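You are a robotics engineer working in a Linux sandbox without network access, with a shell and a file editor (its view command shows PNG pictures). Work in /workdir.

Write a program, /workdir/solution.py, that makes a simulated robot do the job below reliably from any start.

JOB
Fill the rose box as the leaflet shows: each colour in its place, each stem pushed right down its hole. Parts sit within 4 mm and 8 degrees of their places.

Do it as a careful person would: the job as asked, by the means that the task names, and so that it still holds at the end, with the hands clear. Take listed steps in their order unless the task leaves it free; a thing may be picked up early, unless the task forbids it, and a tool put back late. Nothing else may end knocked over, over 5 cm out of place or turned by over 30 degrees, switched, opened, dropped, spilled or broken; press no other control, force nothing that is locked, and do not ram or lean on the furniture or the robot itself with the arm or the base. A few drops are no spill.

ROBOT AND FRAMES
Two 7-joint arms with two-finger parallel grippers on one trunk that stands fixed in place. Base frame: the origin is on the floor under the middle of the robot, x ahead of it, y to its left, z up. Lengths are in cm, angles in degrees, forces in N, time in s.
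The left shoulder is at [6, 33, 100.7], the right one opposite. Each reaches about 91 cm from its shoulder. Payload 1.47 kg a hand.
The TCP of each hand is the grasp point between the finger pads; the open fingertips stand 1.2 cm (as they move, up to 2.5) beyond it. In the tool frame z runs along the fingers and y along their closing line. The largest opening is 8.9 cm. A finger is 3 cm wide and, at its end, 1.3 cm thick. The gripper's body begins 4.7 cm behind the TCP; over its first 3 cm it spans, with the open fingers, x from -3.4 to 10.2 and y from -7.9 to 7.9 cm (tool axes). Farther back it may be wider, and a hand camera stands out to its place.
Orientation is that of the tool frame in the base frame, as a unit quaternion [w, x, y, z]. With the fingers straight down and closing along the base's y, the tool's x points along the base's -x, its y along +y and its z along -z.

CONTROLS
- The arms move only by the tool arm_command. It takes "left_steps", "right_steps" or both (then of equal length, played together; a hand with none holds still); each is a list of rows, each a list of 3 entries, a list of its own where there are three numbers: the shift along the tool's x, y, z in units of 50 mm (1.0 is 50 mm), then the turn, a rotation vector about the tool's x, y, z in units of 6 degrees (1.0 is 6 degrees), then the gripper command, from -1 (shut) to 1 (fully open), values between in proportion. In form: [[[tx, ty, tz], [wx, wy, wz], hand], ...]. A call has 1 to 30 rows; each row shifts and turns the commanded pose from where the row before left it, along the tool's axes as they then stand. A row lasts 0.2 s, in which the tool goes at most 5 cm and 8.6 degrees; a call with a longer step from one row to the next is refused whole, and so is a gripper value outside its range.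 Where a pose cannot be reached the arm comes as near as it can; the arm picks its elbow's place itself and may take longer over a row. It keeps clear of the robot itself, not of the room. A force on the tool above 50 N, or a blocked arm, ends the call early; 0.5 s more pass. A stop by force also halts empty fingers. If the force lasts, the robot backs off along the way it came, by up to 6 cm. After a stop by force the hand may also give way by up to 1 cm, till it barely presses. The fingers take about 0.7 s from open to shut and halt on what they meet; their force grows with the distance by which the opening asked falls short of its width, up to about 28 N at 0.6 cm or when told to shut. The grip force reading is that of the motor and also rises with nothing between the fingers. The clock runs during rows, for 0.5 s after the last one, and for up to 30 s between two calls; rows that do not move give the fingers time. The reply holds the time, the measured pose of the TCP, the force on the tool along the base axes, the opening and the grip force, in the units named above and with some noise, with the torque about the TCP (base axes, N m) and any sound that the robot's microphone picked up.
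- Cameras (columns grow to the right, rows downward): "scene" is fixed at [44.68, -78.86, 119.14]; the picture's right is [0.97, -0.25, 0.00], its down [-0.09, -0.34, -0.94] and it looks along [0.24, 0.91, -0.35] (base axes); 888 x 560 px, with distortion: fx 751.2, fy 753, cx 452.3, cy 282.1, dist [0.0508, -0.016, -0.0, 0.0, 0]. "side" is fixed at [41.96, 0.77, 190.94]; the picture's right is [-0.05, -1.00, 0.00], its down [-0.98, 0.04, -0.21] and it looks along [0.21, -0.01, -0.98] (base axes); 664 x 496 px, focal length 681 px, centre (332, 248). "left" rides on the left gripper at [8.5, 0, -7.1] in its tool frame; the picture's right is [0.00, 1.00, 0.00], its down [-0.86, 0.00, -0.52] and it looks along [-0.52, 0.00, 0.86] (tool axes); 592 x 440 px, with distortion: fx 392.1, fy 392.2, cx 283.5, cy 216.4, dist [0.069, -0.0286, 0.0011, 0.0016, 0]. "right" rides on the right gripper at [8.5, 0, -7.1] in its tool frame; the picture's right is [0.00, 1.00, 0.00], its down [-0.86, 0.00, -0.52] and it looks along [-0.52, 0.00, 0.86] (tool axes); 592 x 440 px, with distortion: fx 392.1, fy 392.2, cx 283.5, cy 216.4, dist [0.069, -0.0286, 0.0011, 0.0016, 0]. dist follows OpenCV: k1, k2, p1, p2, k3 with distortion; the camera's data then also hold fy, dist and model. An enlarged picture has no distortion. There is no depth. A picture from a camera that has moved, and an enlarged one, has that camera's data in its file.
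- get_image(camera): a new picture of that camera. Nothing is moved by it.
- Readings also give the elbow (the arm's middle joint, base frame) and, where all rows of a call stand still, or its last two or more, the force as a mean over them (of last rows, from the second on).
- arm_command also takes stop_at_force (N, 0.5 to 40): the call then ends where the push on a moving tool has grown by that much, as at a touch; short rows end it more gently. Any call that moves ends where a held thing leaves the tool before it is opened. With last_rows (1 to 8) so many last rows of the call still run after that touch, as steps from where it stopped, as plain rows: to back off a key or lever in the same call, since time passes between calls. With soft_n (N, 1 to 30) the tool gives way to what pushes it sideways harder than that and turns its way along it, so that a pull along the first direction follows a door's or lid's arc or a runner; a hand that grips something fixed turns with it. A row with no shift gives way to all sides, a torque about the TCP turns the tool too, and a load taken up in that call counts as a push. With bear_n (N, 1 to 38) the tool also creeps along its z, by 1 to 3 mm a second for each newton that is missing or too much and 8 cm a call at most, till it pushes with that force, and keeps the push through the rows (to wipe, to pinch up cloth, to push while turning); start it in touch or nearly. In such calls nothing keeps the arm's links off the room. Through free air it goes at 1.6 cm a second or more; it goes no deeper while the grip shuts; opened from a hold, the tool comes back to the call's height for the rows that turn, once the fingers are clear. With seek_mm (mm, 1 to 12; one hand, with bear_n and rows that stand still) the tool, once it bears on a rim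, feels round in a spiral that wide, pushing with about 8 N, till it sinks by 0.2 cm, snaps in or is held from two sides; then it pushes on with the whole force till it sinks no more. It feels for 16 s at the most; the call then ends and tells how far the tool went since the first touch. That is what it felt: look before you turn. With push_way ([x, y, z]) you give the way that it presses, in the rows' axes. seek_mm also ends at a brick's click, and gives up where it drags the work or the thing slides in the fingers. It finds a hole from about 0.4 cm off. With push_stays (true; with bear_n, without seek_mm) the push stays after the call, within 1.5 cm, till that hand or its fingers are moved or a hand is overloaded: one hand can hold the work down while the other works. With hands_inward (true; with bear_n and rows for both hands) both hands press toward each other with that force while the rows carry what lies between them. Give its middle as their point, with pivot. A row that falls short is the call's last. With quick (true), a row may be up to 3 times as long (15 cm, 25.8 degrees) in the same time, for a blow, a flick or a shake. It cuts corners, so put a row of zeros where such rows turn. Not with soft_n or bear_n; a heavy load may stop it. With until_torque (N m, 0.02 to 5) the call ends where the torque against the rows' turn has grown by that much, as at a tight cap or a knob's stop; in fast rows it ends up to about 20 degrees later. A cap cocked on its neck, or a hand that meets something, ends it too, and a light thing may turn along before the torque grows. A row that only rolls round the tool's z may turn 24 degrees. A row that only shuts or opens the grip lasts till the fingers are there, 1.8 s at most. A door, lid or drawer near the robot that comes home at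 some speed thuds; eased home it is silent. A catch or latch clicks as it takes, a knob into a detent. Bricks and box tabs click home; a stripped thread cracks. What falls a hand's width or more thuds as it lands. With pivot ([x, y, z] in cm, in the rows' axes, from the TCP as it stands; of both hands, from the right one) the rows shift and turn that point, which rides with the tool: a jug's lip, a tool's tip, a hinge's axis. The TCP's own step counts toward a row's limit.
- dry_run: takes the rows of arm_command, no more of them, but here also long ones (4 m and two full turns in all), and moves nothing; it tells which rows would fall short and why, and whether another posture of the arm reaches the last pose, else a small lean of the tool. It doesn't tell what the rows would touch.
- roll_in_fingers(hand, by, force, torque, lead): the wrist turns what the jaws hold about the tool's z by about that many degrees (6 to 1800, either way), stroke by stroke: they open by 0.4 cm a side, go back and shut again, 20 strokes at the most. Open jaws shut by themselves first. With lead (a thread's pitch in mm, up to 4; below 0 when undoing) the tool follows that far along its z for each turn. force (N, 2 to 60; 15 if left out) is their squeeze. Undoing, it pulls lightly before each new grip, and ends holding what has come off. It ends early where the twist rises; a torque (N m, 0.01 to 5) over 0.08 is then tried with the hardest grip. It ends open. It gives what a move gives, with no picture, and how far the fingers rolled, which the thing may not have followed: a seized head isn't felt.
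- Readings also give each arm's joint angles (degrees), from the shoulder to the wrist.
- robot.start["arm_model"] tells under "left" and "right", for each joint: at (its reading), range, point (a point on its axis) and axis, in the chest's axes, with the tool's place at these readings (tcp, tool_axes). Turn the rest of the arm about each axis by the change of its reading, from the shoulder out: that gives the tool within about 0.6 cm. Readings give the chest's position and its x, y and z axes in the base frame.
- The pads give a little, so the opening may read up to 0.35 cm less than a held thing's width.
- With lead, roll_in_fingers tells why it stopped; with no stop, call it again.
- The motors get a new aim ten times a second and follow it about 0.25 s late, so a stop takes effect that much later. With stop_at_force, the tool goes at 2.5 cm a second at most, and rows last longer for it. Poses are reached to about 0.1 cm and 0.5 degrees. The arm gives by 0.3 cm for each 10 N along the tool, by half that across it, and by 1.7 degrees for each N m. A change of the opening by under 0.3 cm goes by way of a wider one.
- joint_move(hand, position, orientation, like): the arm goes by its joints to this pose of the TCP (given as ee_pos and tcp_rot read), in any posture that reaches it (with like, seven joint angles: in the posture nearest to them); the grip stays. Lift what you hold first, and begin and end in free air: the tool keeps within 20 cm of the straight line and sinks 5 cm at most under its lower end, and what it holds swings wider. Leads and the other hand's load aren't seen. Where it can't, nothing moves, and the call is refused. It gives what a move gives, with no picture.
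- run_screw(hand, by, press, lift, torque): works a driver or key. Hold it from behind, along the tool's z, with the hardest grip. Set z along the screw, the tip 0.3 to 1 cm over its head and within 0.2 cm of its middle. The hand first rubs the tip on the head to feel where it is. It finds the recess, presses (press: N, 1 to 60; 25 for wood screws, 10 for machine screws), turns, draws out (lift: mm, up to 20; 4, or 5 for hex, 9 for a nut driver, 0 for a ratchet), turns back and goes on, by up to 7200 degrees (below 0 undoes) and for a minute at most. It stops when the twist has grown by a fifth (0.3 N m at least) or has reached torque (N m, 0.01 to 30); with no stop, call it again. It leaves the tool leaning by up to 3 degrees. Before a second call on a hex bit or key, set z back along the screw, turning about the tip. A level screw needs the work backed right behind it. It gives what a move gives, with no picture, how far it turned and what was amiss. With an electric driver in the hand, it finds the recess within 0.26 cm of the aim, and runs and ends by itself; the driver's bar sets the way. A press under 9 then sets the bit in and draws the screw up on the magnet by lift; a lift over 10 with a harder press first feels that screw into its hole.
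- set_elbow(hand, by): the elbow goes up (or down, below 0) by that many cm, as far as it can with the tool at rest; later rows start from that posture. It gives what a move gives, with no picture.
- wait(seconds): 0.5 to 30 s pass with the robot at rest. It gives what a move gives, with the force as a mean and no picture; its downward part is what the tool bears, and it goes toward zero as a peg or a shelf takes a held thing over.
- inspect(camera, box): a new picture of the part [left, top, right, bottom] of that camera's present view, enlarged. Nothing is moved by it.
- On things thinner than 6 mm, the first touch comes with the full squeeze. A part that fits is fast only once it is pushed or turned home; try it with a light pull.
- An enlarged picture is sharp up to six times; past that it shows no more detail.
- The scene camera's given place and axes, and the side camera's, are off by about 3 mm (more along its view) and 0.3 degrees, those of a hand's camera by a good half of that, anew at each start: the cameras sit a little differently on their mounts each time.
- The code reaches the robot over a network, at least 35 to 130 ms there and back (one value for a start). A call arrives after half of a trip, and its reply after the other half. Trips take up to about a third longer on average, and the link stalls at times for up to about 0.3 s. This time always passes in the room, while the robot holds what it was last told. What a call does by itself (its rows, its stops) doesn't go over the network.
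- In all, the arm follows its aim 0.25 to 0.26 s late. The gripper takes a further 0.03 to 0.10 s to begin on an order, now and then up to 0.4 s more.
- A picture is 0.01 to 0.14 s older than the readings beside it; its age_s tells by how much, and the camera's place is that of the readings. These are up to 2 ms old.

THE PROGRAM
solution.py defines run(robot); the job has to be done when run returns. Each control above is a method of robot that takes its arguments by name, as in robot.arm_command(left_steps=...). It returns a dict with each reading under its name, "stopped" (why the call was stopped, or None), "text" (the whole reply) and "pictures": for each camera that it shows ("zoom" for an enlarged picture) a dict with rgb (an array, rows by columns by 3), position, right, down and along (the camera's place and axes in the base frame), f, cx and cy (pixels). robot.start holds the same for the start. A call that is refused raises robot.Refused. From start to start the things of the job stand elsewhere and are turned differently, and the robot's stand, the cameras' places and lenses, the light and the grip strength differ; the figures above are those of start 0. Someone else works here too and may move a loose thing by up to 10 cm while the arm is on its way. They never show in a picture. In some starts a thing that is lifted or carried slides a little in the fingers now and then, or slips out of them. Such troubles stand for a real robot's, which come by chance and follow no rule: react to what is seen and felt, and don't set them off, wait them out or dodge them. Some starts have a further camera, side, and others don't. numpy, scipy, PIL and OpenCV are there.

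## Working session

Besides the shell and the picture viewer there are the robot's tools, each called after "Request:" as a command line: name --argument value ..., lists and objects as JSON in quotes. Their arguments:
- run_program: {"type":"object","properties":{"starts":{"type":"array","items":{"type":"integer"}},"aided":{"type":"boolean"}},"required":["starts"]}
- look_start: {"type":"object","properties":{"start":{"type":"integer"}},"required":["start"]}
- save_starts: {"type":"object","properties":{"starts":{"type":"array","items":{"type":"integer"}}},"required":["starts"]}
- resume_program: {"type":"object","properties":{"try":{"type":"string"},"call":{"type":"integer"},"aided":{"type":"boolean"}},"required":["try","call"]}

Start 0 reads:
clock: 0.0
left_ee_pos: [34.86, 60.8, 101.58]
left_tcp_rot: [0.0, 0.0, 1.0, 0.0]
left_ft_force: [-0.1, 0.1, 0.0]
left_moment: [-0.01, -0.02, 0.01]
left_opening: 8.87
left_finger_force: 0.0
left_joint angles: [-34.8, -15.0, -8.2, 124.3, -2.3, 70.6, 138.0]
left_elbow: [3.65, 32.34, 130.11]
right_ee_pos: [44.35, -13.24, 105.54]
right_tcp_rot: [0.0, 0.0, 1.0, 0.0]
right_ft_force: [-0.3, 0.8, -0.1]
right_moment: [0.01, 0.02, -0.01]
right_opening: 8.9
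right_finger_force: 0.0
right_joint angles: [56.8, -10.5, -26.9, 112.4, -4.9, 77.0, -148.5]
right_elbow: [7.42, -34.71, 130.59]
chest position: [0.02, 0.0, 100.71]
chest axes: [[1.0, -0.0004, 0.0], [0.0004, 1.0, 0.0], [0.0, 0.0, 1.0]]
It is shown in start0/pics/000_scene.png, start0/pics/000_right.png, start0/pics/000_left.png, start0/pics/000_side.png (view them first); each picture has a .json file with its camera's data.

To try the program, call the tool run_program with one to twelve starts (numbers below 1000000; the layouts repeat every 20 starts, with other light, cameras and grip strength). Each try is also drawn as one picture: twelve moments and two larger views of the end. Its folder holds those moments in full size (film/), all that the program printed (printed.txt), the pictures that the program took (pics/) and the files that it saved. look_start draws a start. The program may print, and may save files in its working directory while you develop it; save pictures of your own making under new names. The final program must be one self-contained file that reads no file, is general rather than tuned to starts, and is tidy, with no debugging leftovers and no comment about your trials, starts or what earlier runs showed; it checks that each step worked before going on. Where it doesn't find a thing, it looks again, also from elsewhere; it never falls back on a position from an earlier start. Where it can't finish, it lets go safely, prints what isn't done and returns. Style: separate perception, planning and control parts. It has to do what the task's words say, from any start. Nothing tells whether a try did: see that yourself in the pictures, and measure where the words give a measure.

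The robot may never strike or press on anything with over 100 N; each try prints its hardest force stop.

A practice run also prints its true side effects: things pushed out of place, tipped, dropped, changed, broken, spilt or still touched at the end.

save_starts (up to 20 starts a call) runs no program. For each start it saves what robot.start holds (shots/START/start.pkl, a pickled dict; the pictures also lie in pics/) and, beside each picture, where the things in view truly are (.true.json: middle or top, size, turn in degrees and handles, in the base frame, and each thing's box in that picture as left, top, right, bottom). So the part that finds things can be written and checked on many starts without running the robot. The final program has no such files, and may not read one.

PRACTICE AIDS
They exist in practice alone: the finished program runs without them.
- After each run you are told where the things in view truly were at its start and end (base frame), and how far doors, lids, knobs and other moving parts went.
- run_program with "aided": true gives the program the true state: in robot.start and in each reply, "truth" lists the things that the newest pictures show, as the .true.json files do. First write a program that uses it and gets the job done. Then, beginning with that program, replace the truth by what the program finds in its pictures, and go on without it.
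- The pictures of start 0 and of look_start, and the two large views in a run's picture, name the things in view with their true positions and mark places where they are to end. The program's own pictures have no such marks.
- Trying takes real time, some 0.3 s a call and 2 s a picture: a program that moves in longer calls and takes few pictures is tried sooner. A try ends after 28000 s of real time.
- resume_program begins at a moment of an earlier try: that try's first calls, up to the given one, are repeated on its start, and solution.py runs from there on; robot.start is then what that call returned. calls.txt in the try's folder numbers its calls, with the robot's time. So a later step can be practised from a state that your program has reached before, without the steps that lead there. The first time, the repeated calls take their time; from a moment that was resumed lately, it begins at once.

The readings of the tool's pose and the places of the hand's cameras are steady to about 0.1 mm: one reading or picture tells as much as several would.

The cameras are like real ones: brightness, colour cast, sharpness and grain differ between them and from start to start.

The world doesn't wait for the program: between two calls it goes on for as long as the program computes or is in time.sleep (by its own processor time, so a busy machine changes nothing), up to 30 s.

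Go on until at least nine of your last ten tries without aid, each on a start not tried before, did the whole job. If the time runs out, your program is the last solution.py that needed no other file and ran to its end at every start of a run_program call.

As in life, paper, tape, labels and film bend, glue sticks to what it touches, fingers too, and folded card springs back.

```bash
cd /workdir; ls -laR . | head -50; cat start0/pics/*.json; nproc; free -g; python3 -c "import cv2, numpy, scipy; print(cv2.__version__, numpy.__version__, scipy.__version__)"
```

```text
.:
total 16
drwxr-xr-x  4 agent agent 4096 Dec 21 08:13 .
drwxr-xr-x 22 root  root  4096 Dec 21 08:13 ..
drwxr-xr-x  2 agent agent 4096 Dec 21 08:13 pics
drwxr-xr-x  3 agent agent 4096 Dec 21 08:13 start0

./pics:
total 8
drwxr-xr-x 2 agent agent 4096 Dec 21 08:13 .
drwxr-xr-x 4 agent agent 4096 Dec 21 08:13 ..

./start0:
total 12
drwxr-xr-x 3 agent agent 4096 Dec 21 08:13 .
drwxr-xr-x 4 agent agent 4096 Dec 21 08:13 ..
drwxr-xr-x 2 agent agent 4096 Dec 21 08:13 pics

./start0/pics:
total 1548
drwxr-xr-x 2 agent agent   4096 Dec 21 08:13 .
drwxr-xr-x 3 agent agent   4096 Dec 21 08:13 ..
-rw-r--r-- 1 agent agent    271 Jan  1  1970 000_left.json
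-rw-r--r-- 1 agent agent 256848 Jan  1  1970 000_left.png
-rw-r--r-- 1 agent agent    273 Jan  1  1970 000_right.json
-rw-r--r-- 1 agent agent 312991 Jan  1  1970 000_right.png
-rw-r--r-- 1 agent agent    269 Jan  1  1970 000_scene.json
-rw-r--r-- 1 agent agent 600038 Jan  1  1970 000_scene.png
-rw-r--r-- 1 agent agent    194 Jan  1  1970 000_side.json
-rw-r--r-- 1 agent agent 382074 Jan  1  1970 000_side.png
{"position": [26.3, 60.72, 108.63], "right": [-0.0001, 1.0, -0.0008], "down": [0.8558, 0.0005, 0.5173], "along": [0.5173, -0.0005, -0.8558], "f": 392.1, "cx": 283.5, "cy": 216.4, "fy": 392.2, "dist": [0.069, -0.0286, 0.0011, 0.0016, 0], "model": "radial", "age_s": 0.035}{"position": [35.73, -13.23, 112.65], "right": [-0.0001, 1.0, -0.0008], "down": [0.8556, 0.0004, 0.5176], "along": [0.5176, -0.0006, -0.8556], "f": 392.1, "cx": 283.5, "cy": 216.4, "fy": 392.2, "dist": [0.069, -0.0286, 0.0011, 0.0016, 0], "model": "radial", "age_s": 0.045}{"position": [44.68, -78.86, 119.14], "right": [0.9671, -0.2544, 0.0], "down": [-0.0887, -0.3373, -0.9372], "along": [0.2384, 0.9064, -0.3488], "f": 751.2, "cx": 452.3, "cy": 282.1, "fy": 753.0, "dist": [0.0508, -0.016, -0.0, 0.0, 0], "model": "radial", "age_s": 0.041}{"position": [41.96, 0.77, 190.94], "right": [-0.0451, -0.999, 0.0], "down": [-0.9758, 0.0441, -0.2141], "along": [0.2139, -0.0097, -0.9768], "f": 681.4, "cx": 332.0, "cy": 248.0, "age_s": 0.03}2
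               total        used        free      shared  buff/cache   available
Mem:               3           0           3           0           0           3
Swap:              0           0           0
4.12.0 2.3.5 1.16.1
```

View /workdir/start0/pics/000_scene.png

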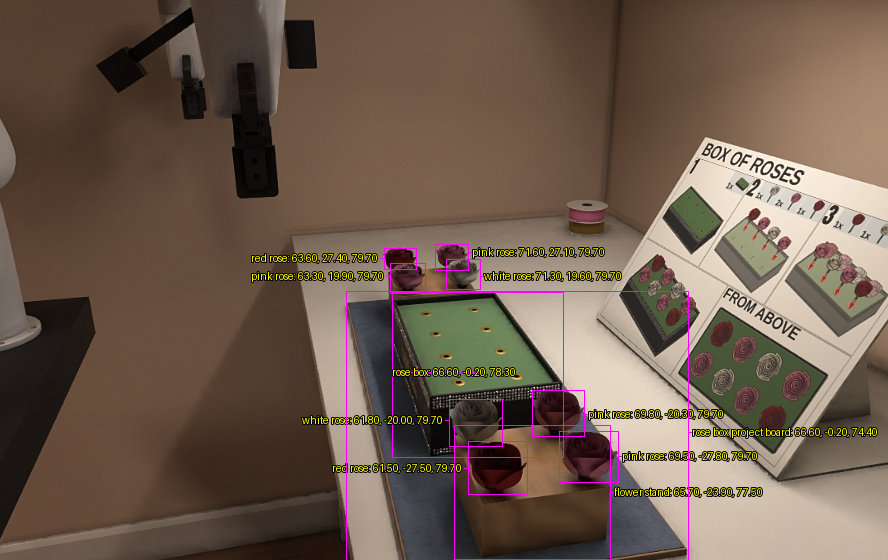

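View /workdir/start0/pics/000_right.png

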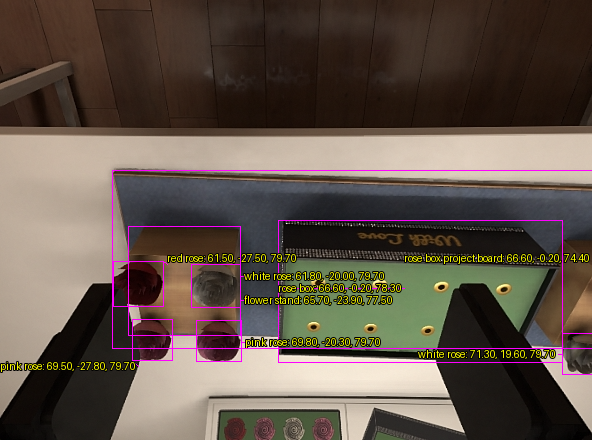

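View /workdir/start0/pics/000_left.png

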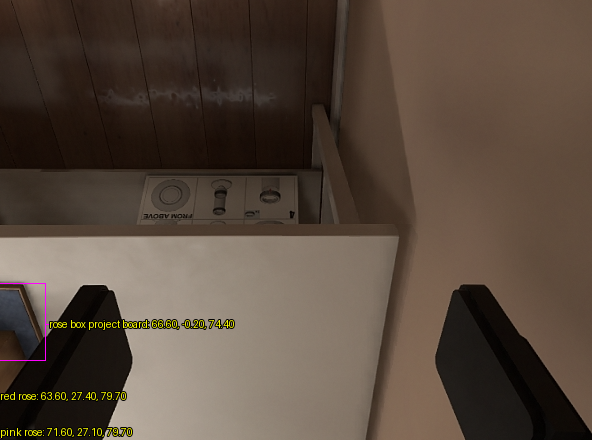

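View /workdir/start0/pics/000_side.png

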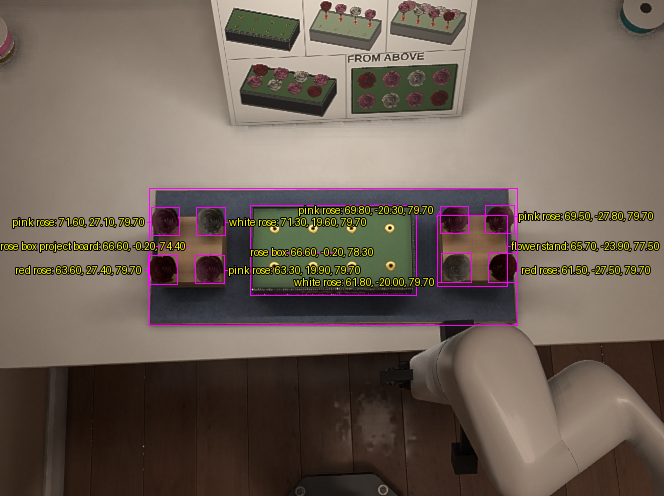

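Request:
save_starts --starts '[0,1,2,3,4,5,6,7,8,9,10,11,12,13,14,15,16,17,18,19]'

```text
shots/0: start.pkl, pics/000_scene.true.json, pics/000_right.true.json, pics/000_left.true.json, pics/000_side.true.json
shots/1: start.pkl, pics/000_scene.true.json, pics/000_right.true.json, pics/000_left.true.json, pics/000_side.true.json
shots/2: start.pkl, pics/000_scene.true.json, pics/000_right.true.json, pics/000_left.true.json, pics/000_side.true.json
shots/3: start.pkl, pics/000_scene.true.json, pics/000_right.true.json, pics/000_left.true.json, pics/000_side.true.json
shots/4: start.pkl, pics/000_scene.true.json, pics/000_right.true.json, pics/000_left.true.json, pics/000_side.true.json
shots/5: start.pkl, pics/000_scene.true.json, pics/000_right.true.json, pics/000_left.true.json, pics/000_side.true.json
shots/6: start.pkl, pics/000_scene.true.json, pics/000_right.true.json, pics/000_left.true.json, pics/000_side.true.json
shots/7: start.pkl, pics/000_scene.true.json, pics/000_right.true.json, pics/000_left.true.json, pics/000_side.true.json
shots/8: start.pkl, pics/000_scene.true.json, pics/000_right.true.json, pics/000_left.true.json, pics/000_side.true.json
shots/9: start.pkl, pics/000_scene.true.json, pics/000_right.true.json, pics/000_left.true.json, pics/000_side.true.json
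shots/10: start.pkl, pics/000_scene.true.json, pics/000_right.true.json, pics/000_left.true.json, pics/000_side.true.json
shots/11: start.pkl, pics/000_scene.true.json, pics/000_right.true.json, pics/000_left.true.json, pics/000_side.true.json
shots/12: start.pkl, pics/000_scene.true.json, pics/000_right.true.json, pics/000_left.true.json, pics/000_side.true.json
shots/13: start.pkl, pics/000_scene.true.json, pics/000_right.true.json, pics/000_left.true.json, pics/000_side.true.json
shots/14: start.pkl, pics/000_scene.true.json, pics/000_right.true.json, pics/000_left.true.json, pics/000_side.true.json
shots/15: start.pkl, pics/000_scene.true.json, pics/000_right.true.json, pics/000_left.true.json, pics/000_side.true.json
shots/16: start.pkl, pics/000_scene.true.json, pics/000_right.true.json, pics/000_left.true.json, pics/000_side.true.json
shots/17: start.pkl, pics/000_scene.true.json, pics/000_right.true.json, pics/000_left.true.json, pics/000_side.true.json
shots/18: start.pkl, pics/000_scene.true.json, pics/000_right.true.json, pics/000_left.true.json, pics/000_side.true.json
shots/19: start.pkl, pics/000_scene.true.json, pics/000_right.true.json, pics/000_left.true.json, pics/000_side.true.json
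```

```bash
cd /workdir; ls -R shots/0; cat shots/0/pics/000_side.true.json; python3 -c "
import pickle
d=pickle.load(open('shots/0/start.pkl','rb'))
for k,v in d.items():
    if k=='pictures':
        for c,p in v.items(): print(c,{a:(b if a!='rgb' else b.shape) for a,b in p.items()})
    else: print(k,v)
"
```

```text
shots/0:
pics
start.pkl

shots/0/pics:
000_left.json
000_left.png
000_left.true.json
000_right.json
000_right.png
000_right.true.json
000_scene.json
000_scene.png
000_scene.true.json
000_side.json
000_side.png
000_side.true.json
{"time_s": 0.0, "things": [{"name": "rose box", "centre": [66.6, -0.2, 78.3], "size": [26.8, 14.0, 7.0], "yaw": -92.0, "tilt": 0, "foot_top_z": [74.8, 81.8], "box": [250, 205, 416, 295]}, {"name": "red rose", "centre": [61.5, -27.5, 79.7], "size": [4.5, 4.5, 9.0], "yaw": -92.0, "tilt": 0, "foot_top_z": [75.2, 84.2], "box": [488, 253, 517, 282]}, {"name": "pink rose", "centre": [63.3, 19.9, 79.7], "size": [4.5, 4.5, 9.0], "yaw": -92.0, "tilt": 0, "foot_top_z": [75.2, 84.2], "box": [195, 255, 224, 283]}, {"name": "white rose", "centre": [71.3, 19.6, 79.7], "size": [4.5, 4.5, 9.0], "yaw": -92.0, "tilt": 0, "foot_top_z": [75.2, 84.2], "box": [196, 207, 225, 235]}, {"name": "pink rose", "centre": [69.8, -20.3, 79.7], "size": [4.5, 4.5, 9.0], "yaw": -92.0, "tilt": 0, "foot_top_z": [75.2, 84.2], "box": [440, 206, 468, 233]}, {"name": "pink rose", "centre": [71.6, 27.1, 79.7], "size": [4.5, 4.5, 9.0], "yaw": -92.0, "tilt": 0, "foot_top_z": [75.2, 84.2], "box": [151, 207, 179, 235]}, {"name": "white rose", "centre": [61.8, -20.0, 79.7], "size": [4.5, 4.5, 9.0], "yaw": -92.0, "tilt": 0, "foot_top_z": [75.2, 84.2], "box": [441, 253, 471, 282]}, {"name": "pink rose", "centre": [69.5, -27.8, 79.7], "size": [4.5, 4.5, 9.0], "yaw": -92.0, "tilt":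 0, "foot_top_z": [75.2, 84.2], "box": [485, 205, 514, 233]}, {"name": "red rose", "centre": [63.6, 27.4, 79.7], "size": [4.5, 4.5, 9.0], "yaw": -92.0, "tilt": 0, "foot_top_z": [75.2, 84.2], "box": [148, 255, 177, 284]}, {"name": "flower stand", "centre": [65.7, -23.9, 77.5], "size": [10.7, 11.2, 5.4], "yaw": -92.0, "tilt": 0, "foot_top_z": [74.8, 80.2], "box": [437, 215, 507, 286]}, {"name": "rose box project board", "centre": [66.6, -0.2, 74.4], "size": [63.0, 24.0, 0.8], "yaw": -92.0, "tilt": 0, "foot_top_z": [74.0, 74.8], "box": [149, 188, 517, 325]}]}stopped None
text clock: 0.0
left_ee_pos: [34.86, 60.8, 101.58]
left_tcp_rot: [0.0, 0.0, 1.0, 0.0]
left_ft_force: [-0.1, 0.1, 0.0]
left_moment: [-0.01, -0.02, 0.01]
left_opening: 8.87
left_finger_force: 0.0
left_joint angles: [-34.8, -15.0, -8.2, 124.3, -2.3, 70.6, 138.0]
left_elbow: [3.65, 32.34, 130.11]
right_ee_pos: [44.35, -13.24, 105.54]
right_tcp_rot: [0.0, 0.0, 1.0, 0.0]
right_ft_force: [-0.3, 0.8, -0.1]
right_moment: [0.01, 0.02, -0.01]
right_opening: 8.9
right_finger_force: 0.0
right_joint angles: [56.8, -10.5, -26.9, 112.4, -4.9, 77.0, -148.5]
right_elbow: [7.42, -34.71, 130.59]
chest position: [0.02, 0.0, 100.71]
chest axes: [[1.0, -0.0004, 0.0], [0.0004, 1.0, 0.0], [0.0, 0.0, 1.0]]
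clock 0.0
left_ee_pos [34.86, 60.8, 101.58]
left_tcp_rot [0.0, 0.0, 1.0, 0.0]
left_ft_force [-0.1, 0.1, 0.0]
left_moment [-0.01, -0.02, 0.01]
left_opening 8.87
left_finger_force 0.0
left_joint angles [-34.8, -15.0, -8.2, 124.3, -2.3, 70.6, 138.0]
left_elbow [3.65, 32.34, 130.11]
right_ee_pos [44.35, -13.24, 105.54]
right_tcp_rot [0.0, 0.0, 1.0, 0.0]
right_ft_force [-0.3, 0.8, -0.1]
right_moment [0.01, 0.02, -0.01]
right_opening 8.9
right_finger_force 0.0
right_joint angles [56.8, -10.5, -26.9, 112.4, -4.9, 77.0, -148.5]
right_elbow [7.42, -34.71, 130.59]
chest position [0.02, 0.0, 100.71]
chest axes [[1.0, -0.0004, 0.0], [0.0004, 1.0, 0.0], [0.0, 0.0, 1.0]]
scene {'position': array([ 44.68, -78.86, 119.14]), 'right': array([ 0.9671, -0.2544,  0.    ]), 'down': array([-0.0887, -0.3373, -0.9372]), 'along': array([ 0.2384,  0.9064, -0.3488]), 'f': 751.2, 'cx': 452.3, 'cy': 282.1, 'fy': 753.0, 'dist': array([ 0.0508, -0.016 , -0.    ,  0.    ,  0.    ]), 'model': 'radial', 'age_s': 0.041, 'rgb': (560, 888, 3)}
right {'position': array([ 35.73, -13.23, 112.65]), 'right': array([-1.e-04,  1.e+00, -8.e-04]), 'down': array([8.556e-01, 4.000e-04, 5.176e-01]), 'along': array([ 5.176e-01, -6.000e-04, -8.556e-01]), 'f': 392.1, 'cx': 283.5, 'cy': 216.4, 'fy': 392.2, 'dist': array([ 0.069 , -0.0286,  0.0011,  0.0016,  0.    ]), 'model': 'radial', 'age_s': 0.045, 'rgb': (440, 592, 3)}
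left {'position': array([ 26.3 ,  60.72, 108.63]), 'right': array([-1.e-04,  1.e+00, -8.e-04]), 'down': array([8.558e-01, 5.000e-04, 5.173e-01]), 'along': array([ 5.173e-01, -5.000e-04, -8.558e-01]), 'f': 392.1, 'cx': 283.5, 'cy': 216.4, 'fy': 392.2, 'dist': array([ 0.069 , -0.0286,  0.0011,  0.0016,  0.    ]), 'model': 'radial', 'age_s': 0.035, 'rgb': (440, 592, 3)}
side {'position': array([ 41.96,   0.77, 190.94]), 'right': array([-0.0451, -0.999 ,  0.    ]), 'down': array([-0.9758,  0.0441, -0.2141]), 'along': array([ 0.2139, -0.0097, -0.9768]), 'f': 681.4, 'cx': 332.0, 'cy': 248.0, 'age_s': 0.03, 'rgb': (496, 664, 3)}
arm_model {'left': {'at': [-34.79, -15.0, -8.25, 124.29, -2.25, 70.58, 137.99], 'range': [[-175.0, 175.0], [-116.0, 118.0], [-175.0, 175.0], [-3.0, 181.0], [-175.0, 175.0], [-95.0, 178.0], [-175.0, 175.0]], 'point': [[6.0, 33.0, 0.0], [6.0, 33.0, 0.0], [-0.23, 28.67, 28.3], [3.46, 32.16, 29.65], [29.17, 55.72, 25.56], [29.17, 55.72, 25.56], [34.82, 60.81, 15.86]], 'axis': [[0.0, 0.0, -1.0], [-0.5706, 0.8213, 0.0], [0.2125, 0.1477, -0.9659], [-0.6784, 0.7337, -0.0371], [-0.7008, -0.6312, 0.3325], [-0.6693, 0.743, -0.0001], [0.0, 0.0001, 1.0]], 'slides': [False, False, False, False, False, False, False], 'tcp': [34.82, 60.81, 0.88], 'tool_axes': [[-1.0, -0.0001, 0.0], [-0.0001, 1.0, -0.0001], [0.0, -0.0001, -1.0]]}, 'right': {'at': [56.82, -10.55, -26.87, 112.43, -4.87, 77.05, -148.54], 'range': [[-175.0, 175.0], [-116.0, 118.0], [-175.0, 175.0], [-3.0, 181.0], [-175.0, 175.0], [-95.0, 178.0], [-175.0, 175.0]], 'point': [[6.0, -33.0, 0.0], [6.0, -33.0, 0.0], [3.06, -37.49, 28.8], [7.57, -34.93, 29.66], [37.87, -17.18, 29.51], [37.87, -17.18, 29.51], [44.35, -13.22, 19.81]], 'axis': [[0.0, 0.0, 1.0], [-0.837, 0.5473, 0.0], [-0.1002, -0.1532, 0.9831], [-0.5035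, 0.86, 0.0827], [0.8315, 0.5083, -0.2241], [-0.5216, 0.8532, 0.0], [0.0, 0.0, -1.0]], 'slides': [False, False, False, False, False, False, False], 'tcp': [44.35, -13.22, 4.83], 'tool_axes': [[-1.0, 0.0004, 0.0], [0.0004, 1.0, 0.0], [0.0, 0.0, -1.0]]}}
```

```bash
cd /workdir; cat > summ.py <<'E'
import pickle, json, glob, numpy as np, cv2
for s in range(20):
    d=pickle.load(open(f'shots/{s}/start.pkl','rb'))
    T={}
    for f in glob.glob(f'shots/{s}/pics/*.true.json'):
        for t in json.load(open(f))['things']:
            T[(t['name'],tuple(t['centre']))]=t
    print('==',s,list(d['pictures']),'L',d['left_ee_pos'],d['left_tcp_rot'],'R',d['right_ee_pos'],d['right_tcp_rot'],d['chest position'])
    print('  scene',d['pictures']['scene']['position'],d['pictures']['scene']['along'],d['pictures']['scene']['rgb'].shape, d['pictures']['right']['rgb'].shape,d['pictures']['right']['f'], d['pictures'].get('side',{}).get('position'))
    for k,t in sorted(T.items()):
        if 'rose'==t['name'].split()[-1]: continue
        print('   ',t['name'],t['centre'],t['size'],t['yaw'])
    print('   ',[(t['name'][:-5],t['centre'][:2]) for k,t in sorted(T.items()) if 'rose'==t['name'].split()[-1]], {tuple(t['size']+t['foot_top_z']) for k,t in sorted(T.items()) if 'rose'==t['name'].split()[-1]})
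E
python3 summ.py
python3 - <<'E'
import pickle, cv2, numpy as np
for cam in ['scene','side']:
  for part in range(2):
    ims=[]
    for s in range(part*10,part*10+10):
        d=pickle.load(open(f'/workdir/shots/{s}/start.pkl','rb'))
        im=d['pictures'][cam]['rgb'][:,:,::-1].copy()
        im=cv2.resize(im,(640,430))
        cv2.putText(im,str(s),(5,25),0,1,(0,255,255),2)
        ims.append(im)
    ims+= [np.zeros_like(ims[0])]*2
    cv2.imwrite(f'/workdir/pics/{cam}{part}.jpg',np.vstack([np.hstack(ims[i:i+3]) for i in range(0,12,3)]))
E
```

```text
== 0 ['scene', 'right', 'left', 'side'] L [34.86, 60.8, 101.58] [0.0, 0.0, 1.0, 0.0] R [44.35, -13.24, 105.54] [0.0, 0.0, 1.0, 0.0] [0.02, 0.0, 100.71]
  scene [ 44.68 -78.86 119.14] [ 0.2384  0.9064 -0.3488] (560, 888, 3) (440, 592, 3) 392.1 [ 41.96   0.77 190.94]
    flower stand [65.7, -23.9, 77.5] [10.7, 11.2, 5.4] -92.0
    rose box [66.6, -0.2, 78.3] [26.8, 14.0, 7.0] -92.0
    rose box project board [66.6, -0.2, 74.4] [63.0, 24.0, 0.8] -92.0
    [('pink', [63.3, 19.9]), ('pink', [69.5, -27.8]), ('pink', [69.8, -20.3]), ('pink', [71.6, 27.1]), ('red', [61.5, -27.5]), ('red', [63.6, 27.4]), ('white', [61.8, -20.0]), ('white', [71.3, 19.6])] {(4.5, 4.5, 9.0, 75.2, 84.2)}
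== 1 ['scene', 'right', 'left', 'side'] L [40.98, 21.54, 105.22] [0.0, 0.0, 1.0, 0.0] R [44.57, -67.28, 104.85] [0.0, 0.0, 1.0, 0.0] [0.01, 0.01, 100.7]
  scene [ 1.2000e-01 -8.6340e+01  1.2371e+02] [ 0.6507  0.7058 -0.28  ] (560, 888, 3) (440, 592, 3) 392.1 [ 68.8   -0.46 193.46]
    flower stand [69.7, 24.1, 77.5] [10.7, 11.2, 5.4] -90.0
    rose box [69.5, 0.4, 78.3] [26.8, 14.0, 7.0] -90.0
    [('pink', [65.7, 20.4]), ('pink', [73.4, -27.2]), ('pink', [73.4, -19.7]), ('pink', [73.7, 27.8]), ('red', [65.4, -27.1]), ('red', [65.7, 27.9]), ('white', [65.4, -19.6]), ('white', [73.7, 20.3])] {(4.5, 4.5, 9.0, 75.2, 84.2)}
== 2 ['scene', 'right', 'left', 'side'] L [34.82, 60.84, 108.08] [0.0, 0.0, 1.0, 0.0] R [44.41, -67.48, 101.8] [0.0, 0.0, 1.0, 0.0] [0.0, -0.02, 100.69]
  scene [  10.69 -143.72  116.72] [ 0.3556  0.9206 -0.1613] (560, 888, 3) (440, 592, 3) 392.1 [ 69.29 -11.16 212.12]
    rose box [66.6, 0.0, 78.3] [26.8, 14.0, 7.0] -89.0
    [('pink', [62.2, 19.9]), ('pink', [70.0, 27.6]), ('pink', [71.0, -19.9]), ('pink', [71.1, -27.4]), ('red', [62.0, 27.4]), ('red', [63.1, -27.6]), ('white', [63.0, -20.1]), ('white', [70.2, 20.1])] {(4.5, 4.5, 9.0, 75.2, 84.2)}
== 3 ['scene', 'right', 'left', 'side'] L [34.72, 60.92, 104.18] [0.0, 0.0, 1.0, 0.0] R [44.51, -67.37, 99.04] [0.0, 0.0, 1.0, 0.0] [-0.03, -0.01, 100.7]
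  scene [  54.52 -108.37  142.39] [ 0.0968  0.8935 -0.4384] (560, 888, 3) (440, 592, 3) 392.1 [ 77.44  21.22 207.25]
    rose box [65.7, 0.1, 78.3] [26.8, 14.0, 7.0] -90.0
    [('pink', [61.6, 20.1]), ('pink', [69.6, 27.7]), ('pink', [69.8, -19.8]), ('pink', [69.9, -27.3]), ('red', [61.6, 27.6]), ('red', [61.9, -27.4]), ('white', [61.8, -19.9]), ('white', [69.6, 20.2])] {(4.5, 4.5, 9.0, 75.2, 84.2)}
== 4 ['scene', 'right', 'left', 'side'] L [42.11, 19.19, 104.59] [0.0, 0.0, 1.0, 0.0] R [43.84, -68.1, 99.05] [0.0, 0.0, 1.0, 0.0] [-0.0, 0.01, 100.7]
  scene [  57.19 -110.78  130.78] [ 0.0899  0.9331 -0.3483] (560, 888, 3) (440, 592, 3) 392.1 [ 44.21  -1.64 189.51]
    flower stand [67.5, 22.7, 77.5] [10.7, 11.2, 5.4] -90.0
    rose box [67.4, -1.1, 78.3] [26.8, 14.0, 7.0] -90.0
    rose box project board [67.4, -1.1, 74.4] [63.0, 24.0, 0.8] -90.0
    [('pink', [63.5, 18.9]), ('pink', [71.3, -28.6]), ('pink', [71.3, -21.1]), ('pink', [71.5, 26.4]), ('red', [63.3, -28.6]), ('red', [63.5, 26.4]), ('white', [63.3, -21.1]), ('white', [71.5, 18.9])] {(4.5, 4.5, 9.0, 75.2, 84.2)}
== 5 ['scene', 'right', 'left', 'side'] L [41.19, 21.12, 106.83] [0.0, 0.0, 1.0, 0.0] R [44.52, -67.35, 103.95] [0.0, 0.0, 1.0, 0.0] [0.01, -0.0, 100.71]
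  scene [-15.72  27.85 126.12] [ 0.8125 -0.459  -0.3594] (560, 888, 3) (440, 592, 3) 392.1 [ 44.22 -26.18 191.61]
    flower stand [67.4, 23.9, 77.5] [10.7, 11.2, 5.4] -90.0
    rose box [67.2, 0.2, 78.3] [26.8, 14.0, 7.0] -90.0
    [('pink', [63.4, 20.2]), ('pink', [71.1, -27.3]), ('pink', [71.1, -19.8]), ('pink', [71.4, 27.7]), ('red', [63.1, -27.3]), ('red', [63.4, 27.7]), ('white', [63.1, -19.8]), ('white', [71.4, 20.2])] {(4.5, 4.5, 9.0, 75.2, 84.2)}
== 6 ['scene', 'right', 'left', 'side'] L [34.68, 60.94, 106.68] [0.0, 0.0, 1.0, 0.0] R [44.53, -67.31, 99.04] [0.0, 0.0, 1.0, 0.0] [-0.01, 0.01, 100.68]
  scene [-10.27 -87.35 127.01] [ 0.7196  0.628  -0.2963] (560, 888, 3) (440, 592, 3) 392.1 [ 48.69   8.57 210.08]
    rose box [64.8, 0.2, 78.3] [26.8, 14.0, 7.0] -90.0
    [('pink', [60.8, 20.2]), ('pink', [68.8, -27.3]), ('pink', [68.8, -19.8]), ('pink', [68.8, 27.7]), ('red', [60.8, -27.3]), ('red', [60.8, 27.7]), ('white', [60.8, -19.8]), ('white', [68.8, 20.2])] {(4.5, 4.5, 9.0, 75.2, 84.2)}
== 7 ['scene', 'right', 'left', 'side'] L [41.4, 20.69, 103.71] [0.0, 0.001, 1.0, 0.0] R [35.69, -59.88, 105.92] [0.0, 0.0, 1.0, 0.0] [-0.0, -0.01, 100.71]
  scene [  6.14  62.23 117.89] [ 0.6332 -0.7028 -0.3244] (560, 888, 3) (440, 592, 3) 392.1 [ 45.66 -15.08 193.03]
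    flower stand [66.3, 23.5, 77.5] [10.7, 11.2, 5.4] -86.0
    rose box [67.9, -0.2, 78.3] [26.8, 14.0, 7.0] -86.0
    rose box project board [67.9, -0.2, 74.4] [63.0, 24.0, 0.8] -86.0
    [('pink', [62.6, 19.5]), ('pink', [70.1, 27.5]), ('pink', [73.3, -19.9]), ('pink', [73.8, -27.4]), ('red', [62.1, 27.0]), ('red', [65.8, -27.9]), ('white', [65.3, -20.4]), ('white', [70.6, 20.0])] {(4.5, 4.5, 9.0, 75.2, 84.2)}
== 8 ['scene', 'right', 'left', 'side'] L [35.03, 60.6, 104.09] [0.0, 0.0, 1.0, 0.0] R [44.13, -67.8, 99.03] [0.0, 0.0, 1.0, 0.0] [-0.0, -0.0, 100.71]
  scene [  2.68 -98.88 120.67] [ 0.5461  0.8019 -0.2423] (560, 888, 3) (440, 592, 3) 392.1 [ 59.26  23.22 207.92]
    rose box [67.1, -0.6, 78.3] [26.8, 14.0, 7.0] -92.0
    [('pink', [63.7, 19.5]), ('pink', [70.1, -28.2]), ('pink', [70.4, -20.7]), ('pink', [72.0, 26.7]), ('red', [62.1, -28.0]), ('red', [64.0, 27.0]), ('white', [62.4, -20.5]), ('white', [71.7, 19.2])] {(4.5, 4.5, 9.0, 75.2, 84.2)}
== 9 ['scene', 'right', 'left', 'side'] L [41.91, 19.65, 104.09] [0.0, 0.0, 1.0, 0.0] R [35.84, -59.71, 109.33] [0.0, 0.0, 1.0, 0.0] [-0.01, -0.0, 100.69]
  scene [ -5.28 -76.18 133.08] [ 0.6673  0.6462 -0.3704] (560, 888, 3) (440, 592, 3) 392.1 [ 12.75 -31.21 219.17]
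    flower stand [72.0, 23.8, 77.5] [10.7, 11.2, 5.4] -94.0
    rose box [70.5, 0.1, 78.3] [26.8, 14.0, 7.0] -94.0
    [('pink', [67.8, 20.3]), ('pink', [72.7, -27.6]), ('pink', [73.2, -20.2]), ('pink', [76.3, 27.2]), ('red', [64.8, -27.1]), ('red', [68.3, 27.8]), ('white', [65.2, -19.6]), ('white', [75.8, 19.8])] {(4.5, 4.5, 9.0, 75.2, 84.2)}
== 10 ['scene', 'right', 'left', 'side'] L [34.95, 60.68, 110.87] [0.0, 0.0, 1.0, 0.0] R [44.26, -67.68, 99.01] [0.0, 0.0, 1.0, 0.0] [0.01, 0.0, 100.71]
  scene [ -1.23 -97.31 122.12] [ 0.598   0.761  -0.2515] (560, 888, 3) (440, 592, 3) 392.1 [ 26.87  21.05 203.71]
    rose box [68.7, -0.4, 78.3] [26.8, 14.0, 7.0] -94.0
    [('pink', [66.2, 19.8]), ('pink', [70.6, -28.2]), ('pink', [71.2, -20.7]), ('pink', [74.7, 26.7]), ('red', [62.7, -27.6]), ('red', [66.7, 27.3]), ('white', [63.2, -20.1]), ('white', [74.2, 19.2])] {(4.5, 4.5, 9.0, 75.2, 84.2)}
== 11 ['scene', 'right', 'left', 'side'] L [34.79, 60.84, 101.56] [0.0, 0.0, 1.0, 0.0] R [44.41, -67.47, 99.03] [0.0, 0.0, 1.0, 0.0] [0.01, 0.01, 100.72]
  scene [  0.73 -98.63 114.06] [ 0.5745  0.7993 -0.1765] (560, 888, 3) (440, 592, 3) 392.1 [ 30.93 -17.21 205.43]
    rose box [69.6, 0.2, 78.3] [26.8, 14.0, 7.0] -86.0
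    [('pink', [64.1, 19.8]), ('pink', [71.5, 27.9]), ('pink', [75.1, -19.5]), ('pink', [75.6, -27.0]), ('red', [63.5, 27.3]), ('red', [67.7, -27.6]), ('white', [67.1, -20.1]), ('white', [72.1, 20.4])] {(4.5, 4.5, 9.0, 75.2, 84.2)}
== 12 ['scene', 'right', 'left', 'side'] L [34.9, 60.76, 106.57] [0.0, 0.0, 1.0, 0.0] R [44.24, -67.61, 102.05] [0.0, 0.001, 1.0, 0.0] [0.01, 0.01, 100.71]
  scene [  0.36 -95.28 128.02] [ 0.5694  0.7633 -0.3053] (560, 888, 3) (440, 592, 3) 392.1 [ 36.25  -2.45 208.43]
    rose box [67.7, -0.1, 78.3] [26.8, 14.0, 7.0] -86.0
    [('pink', [62.2, 19.5]), ('pink', [69.6, 27.6]), ('pink', [73.2, -19.8]), ('pink', [73.8, -27.3]), ('red', [61.6, 27.0]), ('red', [65.8, -27.9]), ('white', [65.2, -20.4]), ('white', [70.2, 20.1])] {(4.5, 4.5, 9.0, 75.2, 84.2)}
== 13 ['scene', 'right', 'left', 'side'] L [35.03, 60.61, 107.41] [0.0, 0.0, 1.0, 0.0] R [44.13, -67.78, 99.04] [0.0, 0.0, 1.0, 0.0] [0.0, -0.0, 100.7]
  scene [  52.2  -111.18  138.  ] [ 0.1909  0.896  -0.4009] (560, 888, 3) (440, 592, 3) 392.1 [ 64.87  11.53 210.74]
    rose box [66.5, -0.5, 78.3] [26.8, 14.0, 7.0] -90.0
    [('pink', [62.5, 19.5]), ('pink', [70.5, -28.0]), ('pink', [70.5, -20.5]), ('pink', [70.5, 27.0]), ('red', [62.5, -28.0]), ('red', [62.5, 27.0]), ('white', [62.5, -20.5]), ('white', [70.5, 19.5])] {(4.5, 4.5, 9.0, 75.2, 84.2)}
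== 14 ['scene', 'right', 'left', 'side'] L [40.22, 22.91, 106.88] [0.0, 0.0, 1.0, 0.0] R [44.59, -67.27, 102.5] [0.0, 0.0, 1.0, 0.0] [-0.0, 0.0, 100.69]
  scene [  85.2  -105.45  133.65] [-0.3479  0.856  -0.3825] (560, 888, 3) (440, 592, 3) 392.1 [ 37.02  40.61 169.01]
    flower stand [66.7, 24.1, 77.5] [10.7, 11.2, 5.4] -89.0
    rose box [67.3, 0.4, 78.3] [26.8, 14.0, 7.0] -89.0
    [('pink', [62.7, 20.3]), ('pink', [70.6, 28.0]), ('pink', [71.8, -19.5]), ('pink', [72.0, -27.0]), ('red', [62.6, 27.8]), ('red', [64.0, -27.2]), ('white', [63.8, -19.7]), ('white', [70.7, 20.5])] {(4.5, 4.5, 9.0, 75.2, 84.2)}
== 15 ['scene', 'right', 'left', 'side'] L [40.37, 22.63, 105.57] [0.0, 0.001, 1.0, 0.0] R [35.62, -59.92, 107.35] [0.0, 0.0, 1.0, 0.0] [0.0, 0.01, 100.69]
  scene [  25.38 -105.07  111.24] [ 0.3597  0.9177 -0.1685] (560, 888, 3) (440, 592, 3) 392.1 [ 27.05 -17.45 187.45]
    flower stand [66.1, 23.4, 77.5] [10.7, 11.2, 5.4] -87.0
    rose box [67.4, -0.4, 78.3] [26.8, 14.0, 7.0] -87.0
    [('pink', [62.3, 19.4]), ('pink', [69.9, 27.3]), ('pink', [72.4, -20.1]), ('pink', [72.8, -27.6]), ('red', [61.9, 26.9]), ('red', [64.8, -28.0]), ('white', [64.4, -20.5]), ('white', [70.3, 19.8])] {(4.5, 4.5, 9.0, 75.2, 84.2)}
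== 16 ['scene', 'right', 'left', 'side'] L [35.05, 60.58, 106.49] [0.0, 0.0, 1.0, 0.0] R [44.06, -67.84, 99.04] [0.0, 0.0, 1.0, 0.0] [0.0, -0.01, 100.7]
  scene [  69.62 -110.41  139.19] [-0.1179  0.8836 -0.4532] (560, 888, 3) (440, 592, 3) 392.1 [ 27.3   -1.58 205.66]
    rose box [65.4, -0.7, 78.3] [26.8, 14.0, 7.0] -93.0
    [('pink', [62.5, 19.4]), ('pink', [68.0, -28.4]), ('pink', [68.3, -20.9]), ('pink', [70.8, 26.5]), ('red', [60.0, -28.0]), ('red', [62.9, 26.9]), ('white', [60.4, -20.5]), ('white', [70.5, 19.0])] {(4.5, 4.5, 9.0, 75.2, 84.2)}
== 17 ['scene', 'right', 'left', 'side'] L [41.06, 21.41, 106.22] [0.001, 0.0, 1.0, 0.0] R [44.38, -67.53, 99.01] [0.0, 0.0, 1.0, 0.0] [0.02, -0.0, 100.7]
  scene [ -2.65 -87.68 117.88] [ 0.6653  0.7109 -0.2281] (560, 888, 3) (440, 592, 3) 392.1 [ 73.04 -15.24 193.63]
    flower stand [68.1, 23.6, 77.5] [10.7, 11.2, 5.4] -92.0
    rose box [67.1, -0.2, 78.3] [26.8, 14.0, 7.0] -92.0
    [('pink', [63.9, 20.0]), ('pink', [70.0, -27.8]), ('pink', [70.3, -20.3]), ('pink', [72.2, 27.2]), ('red', [62.0, -27.5]), ('red', [64.2, 27.5]), ('white', [62.3, -20.0]), ('white', [71.9, 19.7])] {(4.5, 4.5, 9.0, 75.2, 84.2)}
== 18 ['scene', 'right', 'left', 'side'] L [34.77, 60.86, 104.48] [0.0, 0.0, 1.0, 0.0] R [44.43, -67.49, 99.04] [0.0, 0.0, 1.0, 0.0] [0.01, -0.01, 100.71]
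  scene [-21.39 -76.43 125.73] [ 0.751   0.6011 -0.2732] (560, 888, 3) (440, 592, 3) 392.1 [ 25.58 -15.32 204.28]
    rose box [69.6, 0.0, 78.3] [26.8, 14.0, 7.0] -91.0
    [('pink', [65.8, 20.1]), ('pink', [73.2, -27.5]), ('pink', [73.3, -20.0]), ('pink', [73.9, 27.5]), ('red', [65.2, -27.4]), ('red', [65.9, 27.6]), ('white', [65.3, -19.9]), ('white', [73.8, 20.0])] {(4.5, 4.5, 9.0, 75.2, 84.2)}
== 19 ['scene', 'right', 'left', 'side'] L [40.79, 21.87, 107.93] [0.0, 0.0, 1.0, 0.0] R [44.04, -67.9, 99.03] [0.0, 0.0, 1.0, 0.0] [-0.02, 0.0, 100.69]
  scene [-11.93 -73.83 121.23] [ 0.8211  0.5061 -0.2641] (560, 888, 3) (440, 592, 3) 392.1 [ 67.    -3.47 193.04]
    flower stand [66.8, 23.0, 77.5] [10.7, 11.2, 5.4] -91.0
    rose box [66.4, -0.8, 78.3] [26.8, 14.0, 7.0] -91.0
    [('pink', [62.7, 19.3]), ('pink', [69.9, -28.3]), ('pink', [70.0, -20.8]), ('pink', [70.8, 26.7]), ('red', [61.9, -28.2]), ('red', [62.8, 26.8]), ('white', [62.0, -20.7]), ('white', [70.7, 19.2])] {(4.5, 4.5, 9.0, 75.2, 84.2)}
```

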